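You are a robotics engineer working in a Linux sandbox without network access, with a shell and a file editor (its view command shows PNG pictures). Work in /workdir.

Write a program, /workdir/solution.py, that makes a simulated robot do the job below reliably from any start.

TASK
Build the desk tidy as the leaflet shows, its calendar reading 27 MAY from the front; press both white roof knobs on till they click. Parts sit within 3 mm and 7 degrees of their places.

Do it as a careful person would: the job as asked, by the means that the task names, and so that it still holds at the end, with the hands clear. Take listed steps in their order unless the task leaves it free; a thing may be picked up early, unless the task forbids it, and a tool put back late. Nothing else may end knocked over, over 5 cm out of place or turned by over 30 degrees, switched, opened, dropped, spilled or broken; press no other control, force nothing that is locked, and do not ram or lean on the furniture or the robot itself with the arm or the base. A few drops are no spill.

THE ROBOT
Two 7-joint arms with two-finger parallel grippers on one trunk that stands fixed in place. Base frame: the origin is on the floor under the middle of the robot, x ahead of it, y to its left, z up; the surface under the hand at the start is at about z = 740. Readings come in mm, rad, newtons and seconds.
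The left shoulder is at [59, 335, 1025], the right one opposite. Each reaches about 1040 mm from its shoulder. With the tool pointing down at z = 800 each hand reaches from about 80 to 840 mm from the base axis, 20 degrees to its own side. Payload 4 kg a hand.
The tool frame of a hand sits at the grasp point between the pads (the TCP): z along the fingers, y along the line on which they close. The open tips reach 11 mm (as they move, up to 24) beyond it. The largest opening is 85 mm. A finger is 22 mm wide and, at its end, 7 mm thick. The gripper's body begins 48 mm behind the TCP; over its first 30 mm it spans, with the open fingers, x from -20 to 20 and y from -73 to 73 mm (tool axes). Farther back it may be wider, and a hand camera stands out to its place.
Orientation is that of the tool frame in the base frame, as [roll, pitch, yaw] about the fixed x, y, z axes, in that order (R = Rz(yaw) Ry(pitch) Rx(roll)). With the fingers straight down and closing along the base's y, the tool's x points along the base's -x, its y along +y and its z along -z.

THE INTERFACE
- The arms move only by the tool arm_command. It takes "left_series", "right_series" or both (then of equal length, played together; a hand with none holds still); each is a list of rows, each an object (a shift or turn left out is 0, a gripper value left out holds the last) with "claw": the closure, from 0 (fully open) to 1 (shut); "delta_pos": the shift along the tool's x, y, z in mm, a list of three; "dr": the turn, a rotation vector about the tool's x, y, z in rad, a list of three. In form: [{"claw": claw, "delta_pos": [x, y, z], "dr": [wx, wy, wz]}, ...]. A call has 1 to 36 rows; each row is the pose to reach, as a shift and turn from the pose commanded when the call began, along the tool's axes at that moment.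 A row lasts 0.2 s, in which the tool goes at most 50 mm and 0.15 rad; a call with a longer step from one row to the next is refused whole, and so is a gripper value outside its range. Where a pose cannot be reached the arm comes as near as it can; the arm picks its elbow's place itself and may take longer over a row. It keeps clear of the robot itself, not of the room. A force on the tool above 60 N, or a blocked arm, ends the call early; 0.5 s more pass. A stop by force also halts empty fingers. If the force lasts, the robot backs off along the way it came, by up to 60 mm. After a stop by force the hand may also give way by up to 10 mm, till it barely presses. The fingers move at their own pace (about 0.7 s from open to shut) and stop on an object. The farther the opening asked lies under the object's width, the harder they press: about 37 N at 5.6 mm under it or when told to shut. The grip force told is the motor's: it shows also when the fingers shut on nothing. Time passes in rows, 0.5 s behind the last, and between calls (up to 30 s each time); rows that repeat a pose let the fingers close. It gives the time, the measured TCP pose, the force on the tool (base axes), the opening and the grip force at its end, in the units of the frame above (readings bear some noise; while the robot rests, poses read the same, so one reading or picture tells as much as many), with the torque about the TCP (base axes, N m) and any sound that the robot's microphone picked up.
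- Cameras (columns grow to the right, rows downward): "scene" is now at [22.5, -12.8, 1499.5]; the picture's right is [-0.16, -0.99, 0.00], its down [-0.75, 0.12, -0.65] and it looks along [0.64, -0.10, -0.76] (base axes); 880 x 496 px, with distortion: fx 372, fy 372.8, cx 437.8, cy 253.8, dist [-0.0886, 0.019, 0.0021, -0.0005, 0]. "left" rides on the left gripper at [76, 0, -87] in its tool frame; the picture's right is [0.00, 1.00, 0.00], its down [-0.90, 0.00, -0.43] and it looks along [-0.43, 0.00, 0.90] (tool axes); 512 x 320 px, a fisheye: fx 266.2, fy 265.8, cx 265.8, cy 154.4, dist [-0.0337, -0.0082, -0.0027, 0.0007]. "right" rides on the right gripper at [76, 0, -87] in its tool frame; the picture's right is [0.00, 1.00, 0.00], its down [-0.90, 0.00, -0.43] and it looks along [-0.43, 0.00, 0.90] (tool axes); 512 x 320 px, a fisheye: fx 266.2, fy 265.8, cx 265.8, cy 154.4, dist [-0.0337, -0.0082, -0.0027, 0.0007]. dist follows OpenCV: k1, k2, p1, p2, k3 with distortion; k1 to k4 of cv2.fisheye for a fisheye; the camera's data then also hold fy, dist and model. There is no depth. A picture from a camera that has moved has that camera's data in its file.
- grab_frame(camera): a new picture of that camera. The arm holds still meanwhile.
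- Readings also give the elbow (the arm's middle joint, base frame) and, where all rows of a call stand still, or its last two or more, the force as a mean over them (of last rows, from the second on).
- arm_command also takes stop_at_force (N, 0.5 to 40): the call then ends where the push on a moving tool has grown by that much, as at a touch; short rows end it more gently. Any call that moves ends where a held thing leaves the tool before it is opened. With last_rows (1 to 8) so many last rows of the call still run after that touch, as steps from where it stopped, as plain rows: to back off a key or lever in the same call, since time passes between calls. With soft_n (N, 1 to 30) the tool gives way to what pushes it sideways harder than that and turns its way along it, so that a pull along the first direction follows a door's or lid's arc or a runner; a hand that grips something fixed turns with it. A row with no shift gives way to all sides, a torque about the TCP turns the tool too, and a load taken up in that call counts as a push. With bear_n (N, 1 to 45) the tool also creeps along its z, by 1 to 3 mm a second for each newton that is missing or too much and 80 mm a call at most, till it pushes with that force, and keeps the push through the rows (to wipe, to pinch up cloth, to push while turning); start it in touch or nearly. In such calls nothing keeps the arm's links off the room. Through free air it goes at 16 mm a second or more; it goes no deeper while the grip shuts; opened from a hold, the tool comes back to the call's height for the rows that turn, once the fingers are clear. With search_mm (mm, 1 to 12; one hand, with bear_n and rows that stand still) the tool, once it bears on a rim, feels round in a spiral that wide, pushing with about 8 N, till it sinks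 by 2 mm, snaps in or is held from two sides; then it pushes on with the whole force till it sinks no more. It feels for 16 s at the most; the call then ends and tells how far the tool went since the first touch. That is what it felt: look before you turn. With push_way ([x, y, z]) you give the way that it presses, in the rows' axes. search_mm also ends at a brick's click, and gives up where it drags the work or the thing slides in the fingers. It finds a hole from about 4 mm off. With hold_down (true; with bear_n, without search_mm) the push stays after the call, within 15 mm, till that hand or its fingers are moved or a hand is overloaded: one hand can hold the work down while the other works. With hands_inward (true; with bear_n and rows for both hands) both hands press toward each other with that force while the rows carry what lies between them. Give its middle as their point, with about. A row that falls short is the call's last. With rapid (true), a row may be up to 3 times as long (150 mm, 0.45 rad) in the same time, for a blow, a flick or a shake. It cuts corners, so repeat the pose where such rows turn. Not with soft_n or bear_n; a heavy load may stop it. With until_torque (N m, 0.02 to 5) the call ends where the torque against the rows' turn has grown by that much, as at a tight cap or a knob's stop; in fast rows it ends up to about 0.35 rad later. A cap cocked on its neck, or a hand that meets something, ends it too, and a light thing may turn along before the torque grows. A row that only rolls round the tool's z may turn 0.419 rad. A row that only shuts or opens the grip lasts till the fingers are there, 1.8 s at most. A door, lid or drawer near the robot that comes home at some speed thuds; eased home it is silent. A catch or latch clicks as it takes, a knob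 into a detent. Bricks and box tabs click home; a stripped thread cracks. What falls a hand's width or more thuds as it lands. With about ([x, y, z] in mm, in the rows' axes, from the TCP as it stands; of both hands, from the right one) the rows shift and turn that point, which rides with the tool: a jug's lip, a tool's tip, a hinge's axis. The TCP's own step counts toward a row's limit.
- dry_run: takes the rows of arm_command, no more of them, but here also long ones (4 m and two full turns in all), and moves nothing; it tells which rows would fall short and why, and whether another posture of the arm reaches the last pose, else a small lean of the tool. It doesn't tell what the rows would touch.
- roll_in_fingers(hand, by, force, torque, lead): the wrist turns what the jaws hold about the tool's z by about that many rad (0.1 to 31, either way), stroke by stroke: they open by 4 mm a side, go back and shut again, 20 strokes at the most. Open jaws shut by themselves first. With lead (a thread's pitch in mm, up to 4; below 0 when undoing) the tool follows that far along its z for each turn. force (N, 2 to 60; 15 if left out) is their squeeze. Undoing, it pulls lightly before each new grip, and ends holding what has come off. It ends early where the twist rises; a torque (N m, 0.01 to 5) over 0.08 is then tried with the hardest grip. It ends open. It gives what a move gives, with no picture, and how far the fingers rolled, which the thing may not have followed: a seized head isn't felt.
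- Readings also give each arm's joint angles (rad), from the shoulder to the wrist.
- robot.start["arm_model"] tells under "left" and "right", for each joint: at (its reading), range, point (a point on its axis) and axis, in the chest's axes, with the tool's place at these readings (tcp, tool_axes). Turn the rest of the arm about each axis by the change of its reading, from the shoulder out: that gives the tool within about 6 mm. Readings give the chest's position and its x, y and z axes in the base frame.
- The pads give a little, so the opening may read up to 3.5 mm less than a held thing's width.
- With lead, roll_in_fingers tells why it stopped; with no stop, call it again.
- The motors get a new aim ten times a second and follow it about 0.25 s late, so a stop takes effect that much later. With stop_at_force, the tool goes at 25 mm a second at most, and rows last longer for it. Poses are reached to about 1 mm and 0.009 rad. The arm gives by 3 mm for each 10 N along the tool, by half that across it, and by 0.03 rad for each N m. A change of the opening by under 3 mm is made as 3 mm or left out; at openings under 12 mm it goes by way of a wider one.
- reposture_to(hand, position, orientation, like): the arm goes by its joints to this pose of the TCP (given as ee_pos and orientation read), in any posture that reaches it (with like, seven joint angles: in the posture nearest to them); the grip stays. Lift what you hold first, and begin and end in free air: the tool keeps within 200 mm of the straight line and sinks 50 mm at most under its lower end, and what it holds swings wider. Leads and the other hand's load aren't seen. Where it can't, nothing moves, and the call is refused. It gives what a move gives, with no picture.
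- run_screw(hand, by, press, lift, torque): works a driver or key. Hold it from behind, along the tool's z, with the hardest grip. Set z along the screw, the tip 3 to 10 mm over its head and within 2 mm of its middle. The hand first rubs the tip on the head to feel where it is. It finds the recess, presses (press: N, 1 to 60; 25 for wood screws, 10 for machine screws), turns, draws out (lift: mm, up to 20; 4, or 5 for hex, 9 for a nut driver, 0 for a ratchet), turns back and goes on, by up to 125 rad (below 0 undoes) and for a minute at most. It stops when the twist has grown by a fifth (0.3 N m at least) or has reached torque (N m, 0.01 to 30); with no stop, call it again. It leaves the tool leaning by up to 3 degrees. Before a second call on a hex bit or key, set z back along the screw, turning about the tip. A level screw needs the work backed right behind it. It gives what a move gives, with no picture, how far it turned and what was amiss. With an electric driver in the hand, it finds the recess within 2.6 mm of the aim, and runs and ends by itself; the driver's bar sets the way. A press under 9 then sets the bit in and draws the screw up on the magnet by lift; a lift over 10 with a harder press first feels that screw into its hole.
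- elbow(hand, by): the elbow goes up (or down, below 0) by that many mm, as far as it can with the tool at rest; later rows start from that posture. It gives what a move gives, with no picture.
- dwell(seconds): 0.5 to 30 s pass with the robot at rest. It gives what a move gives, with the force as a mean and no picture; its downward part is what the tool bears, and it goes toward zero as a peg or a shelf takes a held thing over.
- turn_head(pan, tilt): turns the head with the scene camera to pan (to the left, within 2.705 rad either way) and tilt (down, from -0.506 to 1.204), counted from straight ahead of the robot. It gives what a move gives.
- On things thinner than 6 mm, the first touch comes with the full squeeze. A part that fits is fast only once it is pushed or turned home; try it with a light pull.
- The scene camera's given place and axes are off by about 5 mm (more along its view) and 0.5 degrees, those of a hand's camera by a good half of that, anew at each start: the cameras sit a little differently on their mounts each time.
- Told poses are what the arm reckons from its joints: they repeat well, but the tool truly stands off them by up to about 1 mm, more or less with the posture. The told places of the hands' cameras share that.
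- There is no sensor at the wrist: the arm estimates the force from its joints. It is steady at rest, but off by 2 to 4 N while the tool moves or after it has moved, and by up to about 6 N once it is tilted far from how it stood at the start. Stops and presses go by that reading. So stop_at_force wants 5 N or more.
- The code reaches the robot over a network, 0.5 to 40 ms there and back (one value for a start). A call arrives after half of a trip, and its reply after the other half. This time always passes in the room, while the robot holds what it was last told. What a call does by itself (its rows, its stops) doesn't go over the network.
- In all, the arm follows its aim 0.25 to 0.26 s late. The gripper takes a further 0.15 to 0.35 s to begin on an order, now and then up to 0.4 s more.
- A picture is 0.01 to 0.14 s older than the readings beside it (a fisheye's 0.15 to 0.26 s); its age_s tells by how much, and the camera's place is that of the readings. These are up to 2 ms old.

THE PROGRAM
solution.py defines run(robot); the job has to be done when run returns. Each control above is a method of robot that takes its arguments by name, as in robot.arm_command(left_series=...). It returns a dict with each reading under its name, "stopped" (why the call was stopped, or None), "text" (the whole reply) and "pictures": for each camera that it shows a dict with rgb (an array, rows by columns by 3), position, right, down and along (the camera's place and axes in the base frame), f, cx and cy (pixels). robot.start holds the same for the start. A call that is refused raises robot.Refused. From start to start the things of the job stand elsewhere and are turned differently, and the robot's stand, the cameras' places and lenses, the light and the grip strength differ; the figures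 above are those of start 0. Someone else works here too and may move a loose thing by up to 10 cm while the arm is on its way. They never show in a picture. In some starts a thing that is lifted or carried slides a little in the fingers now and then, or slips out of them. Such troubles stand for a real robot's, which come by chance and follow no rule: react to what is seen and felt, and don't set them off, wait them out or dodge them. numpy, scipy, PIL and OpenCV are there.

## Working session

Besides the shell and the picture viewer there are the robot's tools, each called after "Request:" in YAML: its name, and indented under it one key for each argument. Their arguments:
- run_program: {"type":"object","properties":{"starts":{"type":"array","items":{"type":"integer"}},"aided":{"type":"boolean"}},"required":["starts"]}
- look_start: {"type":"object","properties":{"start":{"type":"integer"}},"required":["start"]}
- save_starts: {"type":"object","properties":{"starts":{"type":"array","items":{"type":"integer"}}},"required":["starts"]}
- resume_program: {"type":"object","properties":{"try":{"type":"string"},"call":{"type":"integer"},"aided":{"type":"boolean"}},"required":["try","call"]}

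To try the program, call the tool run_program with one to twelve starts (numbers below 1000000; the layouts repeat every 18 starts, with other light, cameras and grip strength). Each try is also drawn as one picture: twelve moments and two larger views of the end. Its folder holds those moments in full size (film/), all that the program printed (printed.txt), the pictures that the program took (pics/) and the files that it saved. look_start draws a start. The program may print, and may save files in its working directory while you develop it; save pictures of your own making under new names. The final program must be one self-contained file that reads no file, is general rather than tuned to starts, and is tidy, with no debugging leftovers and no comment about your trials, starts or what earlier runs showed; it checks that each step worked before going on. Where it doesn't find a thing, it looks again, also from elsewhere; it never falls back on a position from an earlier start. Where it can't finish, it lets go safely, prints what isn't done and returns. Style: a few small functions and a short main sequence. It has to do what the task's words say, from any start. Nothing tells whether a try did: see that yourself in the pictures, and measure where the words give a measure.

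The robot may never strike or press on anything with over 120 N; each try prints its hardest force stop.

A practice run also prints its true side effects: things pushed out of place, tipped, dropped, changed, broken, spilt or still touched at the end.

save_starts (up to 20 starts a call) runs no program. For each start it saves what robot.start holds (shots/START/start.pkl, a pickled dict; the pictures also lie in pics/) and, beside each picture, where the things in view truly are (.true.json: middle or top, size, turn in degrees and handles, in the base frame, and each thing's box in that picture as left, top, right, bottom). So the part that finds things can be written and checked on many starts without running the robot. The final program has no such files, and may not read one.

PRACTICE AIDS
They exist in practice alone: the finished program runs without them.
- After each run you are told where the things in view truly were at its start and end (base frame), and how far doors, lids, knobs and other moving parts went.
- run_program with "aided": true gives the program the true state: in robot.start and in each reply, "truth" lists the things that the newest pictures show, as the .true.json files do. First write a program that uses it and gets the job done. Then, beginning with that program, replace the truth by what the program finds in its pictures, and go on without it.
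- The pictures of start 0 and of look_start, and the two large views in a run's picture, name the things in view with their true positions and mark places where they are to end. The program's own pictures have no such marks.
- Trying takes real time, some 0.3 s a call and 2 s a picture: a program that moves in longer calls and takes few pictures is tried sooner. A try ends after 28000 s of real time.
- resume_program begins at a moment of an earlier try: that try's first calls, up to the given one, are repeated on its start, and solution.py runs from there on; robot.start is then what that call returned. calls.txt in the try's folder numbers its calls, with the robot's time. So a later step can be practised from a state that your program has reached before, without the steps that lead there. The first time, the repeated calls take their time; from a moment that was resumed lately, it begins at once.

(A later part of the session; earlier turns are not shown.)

```bash
cd /workdir/dev; wc -l src/*.py; grep -n "upper arm on something" ../runs/029_*/log.txt | cut -c1-250
```

```text
   104 src/00_head.py
   226 src/10_shape.py
    59 src/15_kit.py
   147 src/17_parts.py
   408 src/20_vision.py
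   154 src/30_arm.py
   180 src/40_desk.py
   356 src/50_find.py
   242 src/60_plan.py
   518 src/70_job.py
  2394 total
../runs/029_start439/log.txt:132:482@779 STOPPED reposture_to stopped (right hand): the arm was blocked (upper arm on something outside); the commanded pose is now the measured one
../runs/029_start439/log.txt:136:483@785 STOPPED reposture_to stopped (right hand): the arm was blocked (upper arm on something outside); the commanded pose is now the measured one
```

```bash
cd /workdir/dev; cat src/00_head.py src/10_shape.py src/15_kit.py src/17_parts.py
```

```text
"""Builds the slot-together desk tidy and sets its calendar to 27 MAY.

Every part has a model made of boxes. The head camera finds the parts roughly, the hand
cameras fit the models' edges to a fraction of a millimetre, and each part is then picked,
measured in the fingers, lowered into its place and checked there.
Lengths are in mm, angles in rad, and poses are 4 x 4 matrices in the robot's base frame.
"""
import copy
import itertools
from collections import Counter, namedtuple
from functools import cached_property, lru_cache

import cv2
import numpy as np
from scipy import ndimage
from scipy.spatial import ConvexHull, KDTree
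from scipy.spatial.transform import Rotation

X, Y, Z = AXES = np.eye(3)
DEG = np.pi / 180
HANDS = ("left", "right")


def NOTE(*words):
    pass


class Trouble(Exception):
    """The job cannot go on."""


class Mishap(Trouble):
    """A step went wrong in a way that another go may mend."""


# ---------------------------------------------------------------- poses

def unit(v):
    return np.asarray(v, float) / np.linalg.norm(v)


def pose(at=(0, 0, 0), turn=(0, 0, 0)):
    """Pose from a place and a rotation vector or matrix."""
    T = np.eye(4)
    T[:3, :3] = turn if np.ndim(turn) == 2 else Rotation.from_rotvec(turn).as_matrix()
    T[:3, 3] = at
    return T


def spin(axis, angle):
    return pose(turn=np.asarray(axis, float) * angle)


def aimed(at, z, y):
    """Pose with the given z axis and its y axis as near to y as can be."""
    z = unit(z)
    y = unit(y - z * np.dot(y, z))
    return pose(at, np.c_[np.cross(y, z), y, z])


def inv(T):
    return pose(-T[:3, :3].T @ T[:3, 3], T[:3, :3].T)


def put(T, points):
    return np.asarray(points, float) @ T[:3, :3].T + T[:3, 3]


def twist(T):
    """Shift and rotation vector of a pose."""
    return np.r_[T[:3, 3], Rotation.from_matrix(T[:3, :3]).as_rotvec()]


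def apart(A, B):
    """Distance and angle between two poses."""
    d = twist(inv(A) @ B)
    return np.linalg.norm(d[:3]), np.linalg.norm(d[3:])


def misfit(A, B):
    """About how far the ends of a part move from one pose to another."""
    return np.dot(apart(A, B), [1, 70])


def between(A, B, count):
    """So many even steps from pose A, the last one being B."""
    d = twist(inv(A) @ B)
    return [A @ pose(d[:3] * k / count, d[3:] * k / count) for k in range(1, count + 1)]


def raised(T, by):
    return pose(Z * by) @ T


def turned(T, angle, about=(0, 0, 0)):
    """The pose turned about the upright through one of its own points."""
    at = put(T, about)
    return pose(at, Z * angle) @ pose(-at) @ T


def heading(T):
    return np.arctan2(T[1, 0], T[0, 0])


# ---------------------------------------------------------------- shapes

CUBE_WAYS = sorted((pose(turn=R.round()) for R in Rotation.create_group("O").as_matrix()), key=lambda S: -np.trace(S))
SIGHTS = Rotation.from_euler("ZY", np.c_[np.arange(160) * 2.4, np.arccos(np.linspace(-1, 1, 160))]).apply(Z)


def depth_in(boxes, points):
    """How deep each point lies in the deepest of the boxes (below 0: how far outside)."""
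    p = points[..., None, :]
    return np.minimum(p - boxes[:, 0::2], boxes[:, 1::2] - p).min(-1).max(-1)


def ticks(lo, hi, step, rim=0.0):
    rim = min(rim, (hi - lo) / 4)
    n = max(2, round((hi - lo - 2 * rim) / step))
    return lo + rim + (np.arange(n) + 0.5) * (hi - lo - 2 * rim) / n


def box_lines(box, step, rim=None):
    """The twelve edges of a box, each as (points, axis); without a rim the points reach the corners."""
    span = np.reshape(box, (3, 2))
    for k in range(3):
        i, j, (lo, hi) = (k + 1) % 3, (k + 2) % 3, span[k]
        t = np.linspace(lo, hi, int((hi - lo) / step) + 2) if rim is None else ticks(lo, hi, step, rim)
        for u, v in itertools.product(span[i], span[j]):
            yield u * AXES[i] + v * AXES[j] + t[:, None] * AXES[k], k


def ring(centre, axis, radius, count=12):
    """Points on a circle with the directions there, as (n, 6)."""
    a = np.linspace(0, 2 * np.pi, count, endpoint=False)[:, None]
    u, v, _ = aimed(centre, axis, [0.3, 0.5, 0.1])[:3, :3].T
    return np.c_[centre + radius * (u * np.cos(a) + v * np.sin(a)), v * np.cos(a) - u * np.sin(a)]


class Shape:
    """Boxes (x0, x1, y0, y1, z0, z1, colour) less cuts, with points on their edges and faces.

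    Blunt boxes stand for round things: they hide and block, and their edges are given as curves.
    Faces narrower than rim show the plywood and not the box's colour.
    """

    def __init__(self, boxes, cuts=(), blunt=(), curves=(), step=3.0, rim=7.0):
        self.colours = [b[6] for b in [*boxes, *blunt]]
        self.boxes = np.array([b[:6] for b in [*boxes, *blunt]], float)
        self.sharp, self.cuts = self.boxes[:len(boxes)], np.array(cuts, float).reshape(-1, 6)
        self.curves, self.step, self.rim = curves, step, rim
        self.lo, self.hi = self.boxes[:, 0::2].min(0), self.boxes[:, 1::2].max(0)
        self.middle, self.size = (self.lo + self.hi) / 2, self.hi - self.lo
        self.corners = np.array(list(itertools.product(*zip(self.lo, self.hi))))
        self.hull = np.array([c for box in self.boxes for c in itertools.product(*box.reshape(3, 2))])

    def holds(self, points):
        inside = depth_in(self.boxes, points) > 0
        return inside & (depth_in(self.cuts, points) < 0) if len(self.cuts) else inside

    @cached_property
    def frame(self):
        """Points all along the boxes' edges, for clearances."""
        steps = np.clip((self.boxes[:, 1::2] - self.boxes[:, 0::2]).min(1) / 3, 4, 40)
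        return np.vstack([p for box, step in zip(self.boxes, steps) for p, _ in box_lines(box, step)])

    @cached_property
    def edges(self):
        """Points on the sharp edges with the directions there, as (n, 6)."""
        rims = [np.clip(cut.reshape(3, 2), box[0::2, None], box[1::2, None]) for cut in self.cuts for box in self.sharp]
        found = [np.zeros((0, 6)), *self.curves]
        for box in [*self.sharp, *(r for r in rims if np.ptp(r, axis=1).all())]:
            for p, k in box_lines(box, self.step, 1.5):
                a, b = 0.1 * AXES[k - 1], 0.1 * AXES[k - 2]
                p = p[self.holds(p[:, None] + [a + b, a - b, b - a, -a - b]).sum(1) % 2 == 1]
                found.append(np.c_[p, np.tile(AXES[k], (len(p), 1))])
        return np.unique(np.vstack(found).round(3), axis=0)

    def outline(self, eye):
        return self.edges

    @cached_property
    def faces(self):
        """Points on the broad faces with their normals, as (n, 6), and their colours."""
        found, colours = [], []
        for (box, colour), k, side in itertools.product(zip(self.boxes, self.colours), range(3), (0, 1)):
            span, normal = box.reshape(3, 2), AXES[k] * (2 * side - 1)
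            p = np.array(list(itertools.product(*([span[k, side]] if i == k else ticks(*span[i], 2 * self.step, 1)
                                                  for i in range(3)))))
            broad = colour is not None and np.delete(np.ptp(span, axis=1), k).min() > self.rim
            p = p[self.holds(p - 0.1 * normal) & ~self.holds(p + 0.1 * normal) & broad]
            found.append(np.c_[p, np.tile(normal, (len(p), 1))])
            colours += [colour] * len(p)
        return np.vstack(found), np.array(colours)

    @cached_property
    def aspects(self):
        """For each of the SIGHTS: points over the faces that show, their colours, their area, and points on edges."""
        def spread(weights):
            return np.searchsorted(np.cumsum(weights), np.arange(1, 65) * 0.618034 % 1 * np.sum(weights))

        (faces, colours), body, found = self.faces, Body(self, np.eye(4)), []
        for eye in 1000 * SIGHTS:
            areas, edges = np.maximum(faces[:, 3:] @ eye, 0) * ~body.hides(faces[:, :3], eye), self.outline(eye)
            found.append((faces[spread(areas), :3], np.searchsorted(np.unique(colours), colours[spread(areas)]),
                          areas.sum(), edges[spread(~body.hides(edges[:, :3], eye))]))
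        points, colours, areas, edges = map(np.array, zip(*found))
        return points, colours, areas / areas.mean(), edges

    @cached_property
    def flips(self):
        """The turns that lay the shape's bulk nearly on itself: those that its details tell apart, and the rest."""
        spans, found = self.boxes.reshape(-1, 3, 2), ([], [])
        volumes = np.ptp(spans, axis=2).prod(1)
        bulk = spans[volumes > 0.35 * volumes.max()]
        size, centre = np.ptp(bulk, axis=(0, 2)), (bulk.min((0, 2)) + bulk.max((0, 2))) / 2
        for S in CUBE_WAYS[1:] if len(self.sharp) else ():
            if np.abs(np.abs(S[:3, :3]) @ size - size).max() < 10:
                S = pose(centre) @ S @ pose(-centre)
                gaps = KDTree(self.edges[:, :3]).query(put(S, self.edges[:, :3]))[0]
                found[int(gaps.max() < 1.5 and len(set(self.colours)) == 1)].append(S)
        return found

    @cached_property
    def rests(self):
        """The poses in which the shape lies firmly on the plane z = 0 with its middle over the origin."""
        hull, found = ConvexHull(self.frame), []
        mass = np.average(self.boxes.reshape(-1, 3, 2).mean(2), 0, np.ptp(self.boxes.reshape(-1, 3, 2), axis=2).prod(1))
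        for plane in np.unique(hull.equations.round(6), axis=0):
            T = pose(-Z * plane[3]) @ inv(aimed([0, 0, 0], -plane[:3], Y if abs(plane[1]) < 0.9 else Z))
            T = raised(T, -put(T, self.frame)[:, 2].min())
            points, centre = put(T, self.frame), put(T, mass)
            foot = ConvexHull(points[points[:, 2] < 0.05, :2], qhull_options="QJ").equations
            if (foot @ [*centre[:2], 1]).max() < -0.2 * centre[2]:
                found.append(pose(-put(T, self.middle) * [1, 1, 0]) @ T)
        return sorted(found, key=lambda T: -T[2, 2])


class Ball(Shape):
    """A ball round the origin, whose outline depends on where it is seen from."""

    def __init__(self, radius, foot, colour):
        r = radius * 0.55
        super().__init__([], blunt=[(-r, r, -r, r, -r, r, colour)], step=1.5)
        self.radius, self.lo[2] = radius, -foot
        self.corners = np.array(list(itertools.product((-radius, radius), (-radius, radius), (-foot, radius))))
        self.hull, self.size, self.rests = radius * SIGHTS, np.ptp(self.corners, axis=0), [pose(Z * foot)]

    def outline(self, eye):
        k = (self.radius / np.linalg.norm(eye)) ** 2
        return ring(k * eye, eye, self.radius * np.sqrt(1 - k), 40)


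class Body:
    """A shape at a pose. With a parent, it moves with that body."""

    def __init__(self, shape, local=None, parent=None):
        self.shape, self.local, self.parent = shape, local, parent

    @property
    def T(self):
        return self.parent.T @ self.local if self.parent else self.local

    @T.setter
    def T(self, T):
        self.local = inv(self.parent.T) @ T if self.parent else T

    @property
    def middle(self):
        return put(self.T, self.shape.middle)

    def is_near(self, point, distance):
        return depth_in(self.shape.boxes, put(inv(self.T), point)) > -distance

    def hides(self, points, eye):
        """Which points this body hides from the eye."""
        back = inv(self.T)
        p = put(back, points)
        d = put(back, eye) - p
        d[np.abs(d) < 1e-9] = 1e-9
        a = (self.shape.boxes[:, 0::2] + 0.05 - p[:, None]) / d[:, None]
        b = (self.shape.boxes[:, 1::2] - 0.05 - p[:, None]) / d[:, None]
        enter, leave = np.minimum(a, b).max(-1), np.maximum(a, b).min(-1)
        return ((enter < leave) & (leave > 0) & (enter < 1)).any(1)

    def exposure(self, eyes, others):
        """How much of this body's faces shows from each eye, as a share of the most that does."""
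        faces = self.shape.faces[0][::1 + len(self.shape.faces[0]) // 200]
        points, normals = put(self.T, faces[:, :3]), faces[:, 3:] @ self.T[:3, :3].T
        near = [self, *(other for other in others if self.clearance([other], 150) < 150)]
        areas = np.array([np.maximum(normals @ unit(eye - self.middle), 0)
                          @ ~np.any([body.hides(points, eye) for body in near], axis=0) for eye in eyes])
        return areas / max(areas.max(), 1e-9)

    def clearance(self, others, enough=25.0):
        """The least distance to the other bodies, up to enough; below 0 they overlap."""
        least, back = enough, inv(self.T)
        for other in others:
            T = back @ other.T
            corners = put(T, other.shape.corners)
            if np.maximum(corners.min(0) - self.shape.hi, self.shape.lo - corners.max(0)).max() < least:
                for shape, p in (self.shape, put(T, other.shape.frame)), (other.shape, put(inv(T), self.shape.frame)):
                    p = p[((p > shape.lo - least) & (p < shape.hi + least)).all(1)]
                    least = min(least, -depth_in(shape.boxes, p).max(initial=-least))
        return least


def both(box):
    """A box and its mirror image in x."""
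    return [box, (-box[1], -box[0], *box[2:])]


def tip_reach(width):
    """How far the finger tips stand beyond the TCP at an opening."""
    return 24.3 - 57.15 * (1 - np.cos(np.arcsin((width / 2 - 5.5) / 57.15)))


@lru_cache
def gripper(width, grown=0):
    """The fingers with their links, the hand, the cameras and the wrist, in the tool frame."""
    w, tip = width / 2, tip_reach(width)
    finger = [(11, w, w + 7, tip - 37, tip), (11, w, w + 14.5, tip - 43, tip - 7),
              (15, w, w + 27, tip - 52, tip - 44), (20, min(w, 8), min(w + 45, 73), -80, tip - 52)]
    boxes = [(-x - grown, x + grown, *sorted((s * y0, s * (y1 + grown))), z0, z1 + grown, None)
             for x, y0, y1, z0, z1 in finger for s in (-1, 1)]
    hand = [(-20, 20, -40, 40, -80, -48, None), (-46, 46, -50, 50, -355, -80, None),
            (50, 100, -22, 22, -115, -68, None), (0, 90, -50, 50, -205, -140, None)]
    return Shape([], blunt=boxes + hand[:2 if grown else 4])


# ---------------------------------------------------------------- the kit
# A part's frame lies as in the finished tidy: x to the right seen from the front, y to the back, z up.

def gap(u):
    return u - 3.25, u + 3.25


def tall_wall(side):
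    """The ledge is on the face that looks to the middle of the tidy."""
    ledge = (*sorted((-3 * side, -8.5 * side)), -38, 21.5, 0, 26, "wood")
    return Shape([(-3, 3, -38, 38, 0, 84, "purple"), (-3, 3, -15, 9, -8, 0, "purple"), ledge],
                 [(-4, 4, *gap(-25), 45, 85), (-4, 4, *gap(25), -1, 35)], [(-2.3, 2.3, -11.3, -6.7, 84, 100, "wood")])


def flower():
    hearts = [put(spin(Y, k * np.pi / 3), 10 * Z) + 24 * Z for k in range(6)]
    petals = np.vstack([ring(heart, Y, 6.7, 18) for heart in hearts])
    outer = (np.linalg.norm(petals[:, None, :3] - hearts, axis=2).min(1) > 6.6) & (petals[:, 2] > 12.5)
    face = np.vstack([petals[outer & (np.linalg.norm(petals[:, :3] - 24 * Z, axis=1) > 10)], ring(24 * Z, Y, 5.3)])
    return Shape([(-13, 13, -3, 3, 0, 7.5, "orange"), (-9, 9, -3, 3, -6, 0, "orange")], (),
                 [(-6, 6, -3, 3, 7.5, 37, "orange"), (-15.2, 15.2, -3, 3, 16, 32, "orange")],
                 [face + [0, y, 0, 0, 0, 0] for y in (-3, 3)])


def bar(colour):
    return Shape([(-36, 36, -6, 6, -6, 6, colour)])


def cube(colour):
    return Shape([(-18, 18, -18, 18, -18, 18, colour)])


BASE = Shape([(-130, 130, -46, 46, -13, 0, "wood")],
             [*both((*gap(40.5), -16.3, 8.2, -9, 1)), *both((*gap(108.5), -16.3, 8.2, -9, 1)),
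              *both((42.3, 72.8, *gap(24), -9, 1))])
BACK_WALL = Shape([(-123.5, 123.5, -3, 3, 0, 70, "wood"), *both((42.5, 72.5, -3, 3, -8, 0, "wood"))],
                  [c for x, z in ((40.5, 35), (74.5, 52), (108.5, 35)) for c in both((*gap(x), -4, 4, z, 71))])
END_WALL = Shape([(-3, 3, -38, 38, 0, 70, "teal"), (-3, 3, -15, 9, -8, 0, "teal")],
                 [(-4, 4, *gap(-25), 45, 71), (-4, 4, *gap(25), -1, 35)])
DIVIDER = Shape([(-3, 3, -38, 38, 0, 70, "yellow")], [(-4, 4, *gap(y), -1, 52) for y in (-25, 25)])
FRONT_PANEL = Shape([(-43, 43, -3, 3, 45, 70, "pink"), (-36.7, 43, -3, 3, 0, 45, "pink")],
                    [(*gap(28), -4, 4, -1, 45), (*gap(-6), -4, 4, 52, 71)])
DRAWER = Shape([(-31.5, 31.5, -28.5, -24.6, 0, 24, "pink"), (-31.5, 31.5, 25, 28.5, 0, 24, "wood"),
                *both((28, 31.5, -24.6, 25, 0, 24, "wood")), (-28, 28, -24.6, 25, 0, 3.8, "wood")],
               blunt=[(-6, 6, -39.5, -28.5, 6, 18, None)], rim=0)
SHELF = Shape([(-37, 37, -29.5, 29.5, 0, 6, "wood"), (-25, 25, 8.5, 14.4, 6, 34, "wood")])
ROOF = Shape([(-52, 52, -29, 29, 0, 6, "wood")], [(-9.2, 9.2, *gap(0), -1, 7)],
             curves=[ring([x, 0, z], Z, 2.7, 8) for x in (-40.5, 40.5) for z in (0, 6)])
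KNOB = Ball(8.35, 7.3, "white")

TABLE_TOP = 740.0
TABLE = Shape([(-400, 400, -605, 605, -25, 0, "table")], step=25)
WALLS = Shape([(400, 900, -1100, 1100, -100, 1200, None), (-900, 900, -1100, -605, -100, 1200, None)])
LEAFLET = Shape([(0, 2, -215, 215, 0, 308, "paper")], step=12)
MAT = Shape([(-131, 131, -135, 135, 0, 6, "dark")], step=8)
STAND = Shape([(-126, 126, -28, 28, -12, 0, "dark")], step=8)
RACK = Shape([(-136, 136, -126, 48, -12, 0, "dark")], step=8)


# Printed marks as bitmaps: digits of 16 x 24 dots a mm apart, words of 48 x 12 dots 2/3 mm apart.
MARKS = {
    "0": "01800ff01ff83ffc7c3c781e781ef81ef81ef81ef81ff81ff81ff81ff81ff81ef81ef81e783e7c3c3ffc3ff80ff003c0",
    "1": "01c007e00fe03fe07fe073e001e001e001e001e001e001e001e001e001e001e003e003e003f03ffe7fff7fff7fff7fff",
    "2": "000007f01ffc3ffe7c3e781e301f001e001e003e007e00fc01f803f007e00fc01f803f007e00ff00ffffffffffffffff",
    "3": "03c01ff83ffc7ffe7c3e781e001e001e003e00fc03f803f803fc007e003f001f301f781ff83f7fff7ffe3ffc1ff80000",
    "4": "00000078007c00fc01fc03fc03fc077c0e3c0e3c1c3c3c3c783c703cf03cf87effffffffffff00fe007e003e003e003c",
    "6": "00000ff01ff83ffc7c3c781c7800f000f000f3f0fff8fffcfc3ef81ef81ef01ff01ff81e781e7c3e3ffc1ffc0ff00180",
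    "7": "ffffffffffffffff001f003e003c007c00f800f001f001e003e003c007c007c007800f800f800f800f800f800f800f80",
    "8": "07e01ff83ffc7c3e781e781e781e781e3c3c3ffc0ff00ff03ffc7c3e781ef81ff81ff81ff81f781e7c3e3ffc1ff807e0",
    "MAY": "00000020000001e1c070030001e3e0ff9f8003fff1ff3f8003fffffe3f0003fffffe3f00"
           "03fffffe3e0003ffffff3c0001ffffff3c0001ffff9e3c0001ff7f0c3c00001c0e000800",
    "JUNE": "07800ce0c7fc07cc1cf0effc03dc1cf8ef1801dc1cf8ef0001dc1cfcef0001dc1cffeffc"
            "01dc1cffeffc01dc1ce7ef00018c1ce7ef003f8f38e3ef803f87f8c3effe1e03e001c7fc",
    "JULY": "00c003c0081001ff07e01c3801ff07f01ef001ff87f00ff001ff87f007e001ff87f007c0"
            "01ff87f803c001ff8ff803c007fffffe03c00ff7fffe07c00fe3fffe07c00fc1f8f86180"}


def printed(text, depth, normal, up=Z):
    """A printed face: its pose on the part and its marks at two dots a mm."""
    rows, scale = (24, 2) if len(text) == 1 else (12, 4 / 3)
    dots = np.unpackbits(np.frombuffer(bytes.fromhex(MARKS[text]), np.uint8)).reshape(rows, -1)
    marks = np.pad(cv2.resize(dots.astype(np.float32), None, fx=scale, fy=scale), 3)
    return aimed(depth * normal, normal, up), cv2.GaussianBlur(marks, (0, 0), 1)


Grip = namedtuple("Grip", "T width cost")


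def grips(at, across, width, tilts=(0, 15, 30, 42), up=Z, play=11.0, cost=0.0):
    """Grips in a part's frame that close along across and reach down to at, leaning by each tilt either way."""
    found = []
    for tilt in sorted({side * t * DEG for t in tilts for side in (1, -1)}):
        back, rise = put(spin(across, tilt), up), 11 * np.sin(tilt)
        tips = at + abs(rise) * up - np.clip(rise, -play, play) * np.cross(across, up)
        found += [Grip(aimed(tips + back * tip_reach(width), -back, flip * across), width, cost + tilt ** 2)
                  for flip in (1, -1)]
    return found


@lru_cache
def spare_grips(shape):
    """Grips across a shape from each of its six sides: in the middle and near the ends, deep and less deep."""
    solid = Shape([(*box, None) for box, colour in zip(shape.boxes, shape.colours) if colour])
    found = []
    for up, across in itertools.product([*AXES, *-AXES], AXES):
        if abs(up @ across) > 0.5:
            continue
        side = np.cross(across, up)
        s, a, h = (solid.frame @ np.c_[side, across, up]).T
        end = np.ptp(s) / 2 - 12
        for off in (0, -end, end) if end > 15 else (0,):
            at = (s.min() + s.max()) / 2 + off
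            near, deepest = abs(s - at) < 11, h.min() + 1.5
            for height in {max(h[near].max() - depth, deepest) for depth in (17, 33 * (len(shape.boxes) > 1) or 17)}:
                span = a[near & (h > height + 1)]
                if np.ptp(span) < 80:
                    tips = side * at + up * height + across * (span.min() + span.max()) / 2
                    found += grips(tips, across, np.ptp(span), (0, 20, 35, 45, 55), up, max(end + 4 - abs(off), 3),
                                   0.5 + abs(off) / 30 + np.ptp(span) / 80)
    return found


ONE_WAY = [np.eye(4)]
TWO_WAYS = [np.eye(4), spin(Z, np.pi)]
BAR_WAYS = [S for S in CUBE_WAYS if S[0, 0]]


class Part(Body):
    """A piece of the kit, and how it goes into the tidy.

    place is its pose there, same lists the turns of it that are as good, and holds the grips to set it with.
    way lists the poses, from its place, that it is led through; at the last one it is let go. With a push,
    it is then pushed home at that height. It is lined up with the part named in on, or else with the base.
    """

    def __init__(self, name, shape, place, holds, same=ONE_WAY, way=ONE_WAY, push=None, on=None, prints=()):
        super().__init__(shape)
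        self.name, self.place, self.same, self.way, self.push, self.on = name, place, same, way, push, on
        self.holds = [hold._replace(T=S @ hold.T) for S in (same if len(same) > 2 else ONE_WAY) for hold in holds]
        self.prints, self.home, self.seat, self.lost_at, self.tried = prints, None, None, None, Counter()
        self.goes, self.askew = 0, False

    @property
    def grips(self):
        return self.holds + (spare_grips(self.shape) if len(self.shape.sharp) else [])

    @property
    def placed(self):
        return self.seat is not None

    @property
    def racked(self):
        return self.is_racked(self.T)

    def is_racked(self, T):
        """Whether it would stand, at this pose, in the holder that it came in."""
        return self.home is not None and misfit(T, self.home) < 30


def rolled(x, z, angle, edge):
    """A shift, and a roll about the bottom edge at x = edge that lifts the other one."""
    return pose([x + edge, 0, z], Y * angle * DEG * np.sign(edge)) @ pose(-X * edge)


def kit():
    """The parts in the order of the leaflet."""
    sides = {"left": -1, "right": 1}
    cube_hold = grips(Z * 2, Y, 36, (0, 15))
    return [
        Part("back wall", BACK_WALL, pose(24 * Y), [g for x in (0, -57, 57) for g in grips([x, 0, 54], Y, 6, (0, 15, 30, 40, 50), cost=abs(x) / 30)],
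             TWO_WAYS),
        *(Part(f"{n} tall wall", tall_wall(s), pose([40.5 * s, -1, 0]), grips(64 * Z, X, 6)) for n, s in sides.items()),
        *(Part(f"{n} end wall", END_WALL, pose([108.5 * s, -1, 0]), grips(52 * Z, X, 6)) for n, s in sides.items()),
        *(Part(f"{n} front panel", FRONT_PANEL, pose([80.5 * s, -26, 0], Z * np.pi * (s < 0)),
               grips([-6, 0, 52], Y, 6, (0, 15)) + grips([-6, 0, 58], Y, 6, (0, 15, 30), cost=1)) for n, s in sides.items()),
        *(Part(f"{n} divider", DIVIDER, pose([74.5 * s, -1, 0]),
               grips(53 * Z, X, 6) + grips(58 * Z, X, 6, cost=1), TWO_WAYS) for n, s in sides.items()),
        Part("drawer", DRAWER, pose(-8.5 * Y), grips([0, -17.5, 4], X, 63, (15, 25, 35), play=0), push=1.5,
             way=[pose(-28 * Y) @ W for W in (rolled(2, 28, 7, -31.5), rolled(2, 22, 7, -31.5), rolled(-0.8, 22, 7, -31.5),
                                              pose([-0.8, 0, 22]), pose([0, 0, 15]), pose())]),
        Part("shelf", SHELF, pose([0, -9, 26]), grips([0, 11.45, 19], Y, 5.9, (0,)),
             way=[pose([0, -6, 42], 20 * DEG * Y) @ pose(-3 * Z), pose([0, -6, 38]), pose([0, -6, 0])], push=1.5),
        Part("green bar", bar("green"), pose([0, -6.5, 38]), grips(Z * -4, Y, 12, (0, 15)), BAR_WAYS, [pose(-21 * Y)], 5.5, "shelf"),
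        Part("blue bar", bar("blue"), pose([0, -18.5, 38]), grips(Z * -0.3, Y, 12, (0, 15)), BAR_WAYS, [pose(-12.5 * Y)], 5.5, "shelf"),
        Part("white bar", bar("white"), pose([0, -30.5, 38]), grips(Z * 1.5, Y, 12, (0,)), way=[pose([0, -2.5, 5])],
             push=5.5, on="shelf", prints=[printed("MAY", 6, -Y), printed("JUNE", 6, Z, Y), printed("JULY", 6, Y)]),
        Part("pink cube", cube("pink"), pose([-18.5, -19, 62]), cube_hold, on="shelf", way=[pose([4, -1, 50]), pose([4, -1, 4]), pose([-0.3, -1, 4]), pose([-0.3, -1, 0])],
             prints=[printed("2", 18, -Y), printed("0", 18, Z, Y), printed("1", 18, -X), printed("3", 18, X),
                     printed("4", 18, Y)]),
        Part("cream cube", cube("cream"), pose([18.5, -19, 62]), cube_hold, on="shelf", way=[pose([0, -1, 0])],
             prints=[printed("7", 18, -Y), printed("6", 18, Z, Y), printed("0", 18, -X), printed("1", 18, X),
                     printed("2", 18, Y), printed("8", 18, -Z, -Y)]),
        Part("roof", ROOF, pose([0, -10, 84]), grips(Z * -4, Y, 58, (0, 15, 30)) + grips(Z * 1.5, Y, 58, (0, 15), cost=1.5),
             TWO_WAYS),
        *(Part(f"{n} knob", KNOB, pose([40.5 * s, -10, 97.3]), grips(-5.8 * Z, Y, 16.7, (0, 15, 30, 42, 50, 55, 58)),
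               [spin(Z, a * DEG) for a in range(0, 360, 30)], on="roof") for n, s in sides.items()),
        Part("flower", flower(), pose([0, -10, 90]), grips(20 * Z, Y, 6), TWO_WAYS, on="roof")]


# How the flat parts come packed in their rack.
RACKED = {"left end wall": pose([-110, 0, 0]), "left divider": pose([-66, 0, -8]), "left tall wall": pose([-22, 0, 0]),
          "right end wall": pose([22, 0, 0]), "right divider": pose([66, 0, -8]), "right tall wall": pose([110, 0, 0]),
          "left front panel": pose([-79.2, -92, -8], Z * np.pi), "right front panel": pose([20.9, -92, -8]),
          "flower": pose([105, -92, 0])}
```

```bash
cd /workdir/dev; cat src/30_arm.py src/40_desk.py
```

```text
# ---------------------------------------------------------------- the arms

UPPER_ARM, FOREARM, HAND = 420.8, 314.3, 309.5
JOINT_LOW = np.array([-2.9, -1.9, -3.0, 0.16, -1.75, -1.95, -2.8])
JOINT_HIGH = np.array([2.9, 1.9, 3.0, 2.42, 1.75, 1.95, 2.8])
OPEN = 85
BACK_OFF = 70
LINKS = [Shape([], blunt=[(-50, 50, -50, 50, -40, length + 40, None)]) for length in (UPPER_ARM, FOREARM)]


class Arm:
    """One arm with its gripper and camera."""

    def __init__(self, robot, name):
        self.robot, self.name = robot, name
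        self.side = 1 if name == "left" else -1
        self.signs = np.array([-self.side, 1, self.side, 1, self.side, 1, self.side])
        self.shoulder = np.array(robot.start["chest position"]) + [60, 330 * self.side, 0]
        self.rest = aimed([210, 410 * self.side, 1050], -Z, -Y)
        self.clicks = 0
        self.read(robot.start)
        self.aim, self.held, self.span = self.T, None, 0
        self.mount = inv(self.T) @ picture_pose(robot.start["pictures"][name])
        self.camera = Camera()

    def read(self, reply):
        turn = Rotation.from_euler("xyz", reply[self.name + "_orientation"]).as_matrix()
        self.T = pose(reply[self.name + "_ee_pos"], turn)
        self.q = np.array(reply[self.name + "_joint angles"]) * self.signs
        self.width = reply[self.name + "_grip_width"]
        self.force = np.array(reply[self.name + "_contact_force"])
        self.stop, self.reply = reply.get("stopped"), reply
        self.clicks += any(sound in str(reply.get("heard")) for sound in ("click", "snap"))

    def posture(self, T):
        """Joint angles with the elbow up for one pose or many; NaN where they would near a limit or the head."""
        wrist = T[..., :3, 3] - HAND * T[..., :3, 2]
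        d = wrist - self.shoulder
        span = np.linalg.norm(d, axis=-1)
        bend = np.arccos(np.clip((span ** 2 - UPPER_ARM ** 2 - FOREARM ** 2) / (2 * UPPER_ARM * FOREARM), -1, 1))
        lean = np.arccos(d[..., 2] / span) - np.arctan2(FOREARM * np.sin(bend), UPPER_ARM + FOREARM * np.cos(bend))
        swing = np.arctan2(d[..., 1], d[..., 0])
        forearm = Rotation.from_euler("ZY", np.c_[swing.ravel(), np.ravel(lean + bend)]).inv().as_matrix()
        M = forearm.reshape(T[..., :3, :3].shape) @ T[..., :3, :3] * [-1, -1, 1]
        s = np.where(M[..., 0, 2] > 0, 1, -1)
        q = np.stack([swing, lean, 0 * s, bend, np.arctan2(s * M[..., 1, 2], s * M[..., 0, 2]),
                      s * np.arccos(np.clip(M[..., 2, 2], -1, 1)), np.arctan2(s * M[..., 2, 1], -s * M[..., 2, 0])], -1)
        ok = ((q > JOINT_LOW) & (q < JOINT_HIGH)).all(-1) & (np.abs(q[..., 5]) > 0.25)
        ok &= np.hypot(wrist[..., 0] + 60, wrist[..., 1]) > 140
        return np.where(ok[..., None], q, np.nan)

    def chain(self, q):
        """The poses of the upper arm, the forearm and the tool at joint angles q."""
        upper = pose(self.shoulder) @ spin(Z, q[0]) @ spin(Y, q[1]) @ spin(Z, q[2])
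        fore = upper @ pose(Z * UPPER_ARM, Y * q[3])
        return upper, fore, fore @ pose(Z * FOREARM, Z * q[4]) @ spin(Y, q[5]) @ pose(Z * HAND, Z * (q[6] + np.pi))

    def strain(self, T):
        """How awkward poses are for this arm; infinite where they are out of reach."""
        bend, roll, pitch, twirl = np.moveaxis(self.posture(T)[..., 3:], -1, 0)
        over = np.stack([0.3 - bend, 0.6 - bend, bend - 2.1, abs(roll) - 0.6, 0.7 - pitch, pitch - 1.7, abs(twirl) - 1.9], -1)
        return np.nan_to_num(np.maximum(over, 0) @ [20, 4, 3, 1, 2, 4, 1] + 0.1 * abs(twirl), nan=np.inf, posinf=np.inf)

    def detour(self, T):
        """The largest joint turn from here to each pose."""
        return np.nan_to_num(np.abs(self.posture(T) - self.q).max(-1))

    def lifted(self, T, height):
        """The pose raised to a height, and shifted toward the shoulder or away if it must be."""
        inward = unit((self.shoulder - T[:3, 3]) * [1, 1, 0])
        tries = [pose(inward * d + Z * (height - T[2, 3])) @ T for d in (0, 30, -30, 60, -60, 100, 150)]
        return next((U for U in tries if self.strain(U) < np.inf), T)

    def bodies(self, T, width=None):
        """The hand and what it holds, with the tool at T."""
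        hand = Body(gripper(round(self.width if width is None else width)), T)
        return [hand, Body(self.held.shape, T @ self.held.local)] if self.held else [hand]

    def limbs(self, q, width=None):
        """The whole arm at joint angles q."""
        *links, tool = self.chain(q)
        return [*map(Body, LINKS, links), *self.bodies(tool, width)]

    def jump(self, T, q=None, splits=3):
        """Goes by the joints, through free air; a way that the robot refuses is taken in halves."""
        q = self.posture(T) if q is None else q
        try:
            self.read(self.robot.reposture_to(hand=self.name, position=T[:3, 3].tolist(),
                                              orientation=Rotation.from_matrix(T[:3, :3]).as_euler("xyz").tolist(),
                                              like=(q * self.signs).tolist()))
        except self.robot.Refused:
            if not splits:
                raise Mishap(f"the {self.name} arm finds no way") from None
            half = (self.q + q) / 2
            self.jump(self.chain(half)[2], half, splits - 1)
            return self.jump(T, q, splits - 1)
        self.aim = self.T if self.stop else T
        self.check_hold()
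        if self.stop:
            raise Mishap(f"the {self.name} arm was stopped")

    def move(self, *poses, step=30.0, width=None, **options):
        """Goes straight from pose to pose; returns whether the last one was reached without a stop."""
        path = [self.aim]
        for T in poses:
            distance, angle = apart(path[-1], T)
            path += between(path[-1], T, int(max(distance / step, angle / min(0.1, step / 80))) + 1)
        claw = {} if width is None else {"claw": float(np.clip(1 - width / OPEN, 0, 1))}
        for i in range(0, len(path) - 1, 36):
            leg = path[i:i + 37]
            shifts = [twist(inv(self.aim) @ T).tolist() for T in leg[1:]]
            rows = [{"delta_pos": d[:3], "dr": d[3:], **claw} for d in shifts]
            self.read(self.robot.arm_command(**{self.name + "_series": rows}, **options))
            if "out of reach" in self.reply["text"] and misfit(self.T, leg[-1]) > 4:
                self.stop = self.stop or "out of reach"
            if self.stop:
                line = [T for A, B in zip(leg, leg[1:]) for T in between(A, B, 20)]
                self.aim = min(line, key=lambda T: np.linalg.norm(T[:3] - self.T[:3]))
                self.aim = self.aim if apart(self.aim, self.T)[0] < 3 else self.T
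                break
            self.aim = leg[-1]
        self.check_hold()
        return not self.stop

    def feel(self, *poses, force=10):
        """Goes slowly, and stops at a touch."""
        return self.move(*poses, step=2.5, stop_at_force=force)

    def press(self, force):
        """Presses straight down till it bears with a force."""
        self.move(raised(self.aim, -32), step=1.6, stop_at_force=force)

    def drag(self, shift):
        """Goes down till it touches, and then sideways while it bears down lightly."""
        self.feel(raised(self.aim, -14), force=7)
        self.move(self.aim, self.aim, pose(shift) @ self.aim, step=4, bear_n=10, push_way=(-self.aim[2, :3]).tolist())
        self.aim = self.T

    def check_hold(self):
        """Notices the loss of the held part, which is then looked for under the hand."""
        part = self.held
        if part and ("left the tool" in (self.stop or "") or self.width < max(self.span - 4, 1)):
            self.release()
            part.local, part.lost_at = None, part.middle
            raise Mishap("it slipped out of the fingers")

    def release(self):
        part, self.held = self.held, None
        part.parent, part.local = None, part.T

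    def grip(self, width):
        self.move(self.aim, width=width)


# ---------------------------------------------------------------- the desk: what is where, and moving about

STILL = [0.01] * 3 + [1e-4] * 3
LEVEL = [4, 4, 0.01, 1e-4, 1e-4, 0.04]
MOUNT = [3, 3, 5, 0.0015, 0.0015, 0.0015]


class Desk:
    """Both arms, and all that is known to stand on the table."""

    def __init__(self, robot):
        self.robot, self.head = robot, Camera()
        self.arms = [Arm(robot, name) for name in HANDS]
        self.table, self.leaflet, self.mat, self.rack, self.stand, self.base = (
            Body(shape) for shape in (TABLE, LEAFLET, MAT, RACK, STAND, BASE))
        self.walls = Body(WALLS, np.eye(4), self.table)
        self.parts = {part.name: part for part in kit()}

    def other(self, arm):
        return self.arms[arm is self.arms[0]]

    @property
    def clicks(self):
        return sum(arm.clicks for arm in self.arms)

    def tidy(self):
        return [self.base, *(part for part in self.parts.values() if part.placed)]

    def things(self, *without):
        """What stands on the table, as far as it has been found."""
        every = [self.leaflet, self.mat, self.rack, self.stand, self.base, *self.parts.values()]
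        without = [*without, *(arm.held for arm in self.arms)]
        return [body for body in every if body.local is not None and body not in without]

    def goal(self, part):
        under = self.parts.get(part.on)
        return (under.T @ inv(under.place) if under else self.base.T) @ part.place

    def floor(self, point):
        """The height of the table, or of the mat on it, under a point."""
        on_mat = self.mat.local is not None and MAT.holds(put(inv(self.mat.T), point) * [1, 1, 0] + Z)
        return TABLE_TOP + MAT.hi[2] * on_mat

    def room(self, bodies, *without, enough=25.0):
        """The least distance from the bodies to anything in the room."""
        fixed = [self.table, self.walls] if self.table.local is not None else []
        return min(body.clearance(self.things(*without) + fixed, enough) for body in bodies)

    def free_space(self, *without):
        """A function that tells how far points on the table are from its edge and from the things on it."""
        cell, corner = 3, self.table.T[:2, 3] - 900
        free = np.zeros((600, 600), np.uint8)
        for body in [self.table, *self.things(*without)]:
            outline = (put(body.T, body.shape.corners)[:, :2] - corner) / cell
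            cv2.fillConvexPoly(free, cv2.convexHull(outline.round().astype(np.int32)), int(body is self.table))
        gaps = cell * cv2.distanceTransform(free, cv2.DIST_L2, 5).T
        return lambda points: gaps[tuple(np.moveaxis((points[..., :2] - corner) / cell + 0.5, -1, 0).astype(int))]

    def headroom(self, shape, T, *without, gap=15.0):
        """How far a shape at T has to rise till it can be carried off."""
        for rise in range(150, -1, -3):
            if self.room([Body(shape, raised(T, rise))], *without, enough=gap) < gap:
                return rise + 3
        return 0

    def lift(self, part):
        """How far a part is to be lifted to be over its neighbours."""
        near = [body for body in self.things(part, self.leaflet) if part.clearance([body], 45) < 45]
        top = max([TABLE_TOP, *(put(body.T, body.shape.corners)[:, 2].max() for body in near)])
        return max(top - put(part.T, part.shape.corners)[:, 2].min() + 15, 35)

    def arm_room(self, arm, q, width=None, enough=25.0):
        """The least room that an arm has at joint angles q; it keeps a wider berth of the other arm."""
        if np.isnan(q).any():
            return -np.inf
        limbs, others = arm.limbs(q, width), self.other(arm).limbs(self.other(arm).q)
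        enough = min(limb.clearance(others, 1.6 * enough) for limb in limbs) / 1.6
        return self.room(limbs[2:], enough=enough)

    def crowds(self, arm, T):
        """Whether an arm with its tool at T comes near the other one at its rest."""
        other = self.other(arm)
        others = other.limbs(other.posture(other.rest))[:3]
        return min(limb.clearance(others, 40) for limb in arm.limbs(np.nan_to_num(arm.posture(T)))) < 40

    def judge_route(self, arm, route):
        """How much more room than it should a route by the joints leaves, and whether it is safe at all.

        The arm may come close to things only over the two ends of the route.
        """
        joints = np.array([arm.q, *map(arm.posture, route)])
        if np.isnan(joints).any():
            return -np.inf, False
        steps = np.vstack([np.linspace(a, b, int(np.abs(b - a) @ [25, 25, 10, 20, 12, 12, 6]) + 3) for a, b in zip(joints, joints[1:])])
        rooms, places = np.array([self.arm_room(arm, q) for q in steps]), np.array([arm.chain(q)[2][:2, 3] for q in steps])
        wanted = np.minimum(np.min([rooms[k] + np.linalg.norm(places - places[k], axis=1) / 5 for k in (0, -1)], 0), 22) - 4
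        return (rooms - wanted).min(), (rooms >= np.minimum(wanted, 3)).all()

    def route(self, arm, T):
        """The poses by which a hand gets to T over whatever is in the way, if it can."""
        found = []
        for (inward, back), height in itertools.product(((0, 0), (0, 110), (90, 0)), (0, 860, 910, 960, 1010, 1070)):
            ends = [U if U is arm.rest else pose(unit((arm.shoulder - U[:3, 3]) * [1, 1, 0]) * inward) @ U @ pose(-Z * back)
                    for U in (arm.aim, T)]
            route = [arm.lifted(U, max(height, U[2, 3])) for U in ends if inward or back or U[2, 3] < height] + [T]
            spare, safe = self.judge_route(arm, route)
            found += [(spare, route)] * int(safe)
            if spare >= 0:
                break
        NOTE("travel", arm.name, [(round(s, 1), len(r)) for s, r in found]) if spare < 0 else None
        return max(found, key=lambda f: f[0], default=(0, []))[1]

    def travel(self, arm, T, width=None):
        """Takes the hand through free air to T; an idle other arm makes way first."""
        if T is not arm.rest:
            self.make_way(arm)
        if width is not None and abs(arm.width - width) > 3:
            arm.grip(width)
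        route = self.route(arm, T)
        if not route:
            if arm.aim[2, 3] < 880:
                arm.move(raised(arm.aim, 25), step=5, stop_at_force=15)
            raise Mishap(f"the {arm.name} arm has no free way")
        for U in route:
            arm.jump(U)

    def park(self, arm):
        if arm.aim is not arm.rest:
            self.travel(arm, arm.rest)
            arm.aim = arm.rest

    def make_way(self, arm):
        if not self.other(arm).held:
            self.park(self.other(arm))

    def viewpoints(self, arm, body, distance, variety=1.0, keep_off=()):
        """Tool poses from which the hand's camera sees a body well, each as unlike those before it as is handy."""
        self.make_way(arm)
        other = self.other(arm)
        choices = np.array(list(itertools.product((1, 1.15, 1.3, 1.5), range(0, 360, 30), (15, 33, 48, 62), range(0, 360, 20))))
        eyes = np.tile(np.eye(4), (len(choices), 1, 1))
        eyes[:, :3, :3] = Rotation.from_euler("ZYZ", choices[:, [3, 2, 1]] - [0, 180, 0], degrees=True).as_matrix()
        eyes[:, :3, 3] = body.middle - eyes[:, :3, 2] * distance * choices[:, :1]
        shown = np.resize(body.exposure(eyes[:72, :3, 3], [*self.things(body), other.bodies(other.T)[0]]), len(eyes))
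        tools = eyes @ inv(arm.mount)
        joints = arm.posture(tools)
        costs = (0.5 * arm.strain(tools) + 0.3 * arm.detour(tools) + 2 * (1 + tools[:, 2, 2])
                 + 4 * choices[:, 0] + abs(choices[:, 2] - 33) / 40 + 8 * (1 - np.minimum(shown, 0.8)) ** 2)
        costs[~(joints[:, 5] > 0.35) | (tools[:, 2, 2] > -0.5) | (shown < 0.1)] = np.inf
        novelty = np.full(len(tools), 1.7)
        while costs.min() < np.inf:
            i = np.argmin(costs - variety * novelty)
            T, costs[i] = tools[i], np.inf
            if arm.bodies(T, OPEN)[0].clearance(keep_off, 35) >= 35 and self.arm_room(arm, joints[i], OPEN, 28) >= 28:
                yield T
                novelty = np.minimum(novelty, Rotation.from_matrix(T[:3, :3].T @ tools[:, :3, :3]).magnitude())

    def stereo(self, arm, baseline=50):
        """Two pictures: one from here and one from a step aside."""
        views = [self.look(arm)]
        steps = [pose(put(spin(Z, a * DEG), X * baseline) + 10 * Z) @ arm.aim for a in range(0, 360, 45)]
        across = [abs((T[:3, 3] - arm.aim[:3, 3]) @ arm.aim[:3, 1]) / baseline for T in steps]
        costs = [arm.strain(T) - self.arm_room(arm, arm.posture(T)) / 2 - 3 * a for T, a in zip(steps, across)]
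        if min(costs) < 0:
            arm.move(steps[np.argmin(costs)])
            views.append(self.look(arm))
        return views

    def look(self, arm):
        """A picture from a hand's camera."""
        arm.read(self.robot.dwell(seconds=0.5))
        self.other(arm).read(arm.reply)
        for each in self.arms:
            each.check_hold()
        picture = self.robot.grab_frame(camera=arm.name)["pictures"][arm.name]
        hands = [Body(gripper(round(a.width), 1), a.T) for a in self.arms]
        loads = [Body(a.held.shape, a.held.T) for a in self.arms if a.held]
        return View(picture, arm.T @ arm.mount, arm.camera, hands, loads)
```

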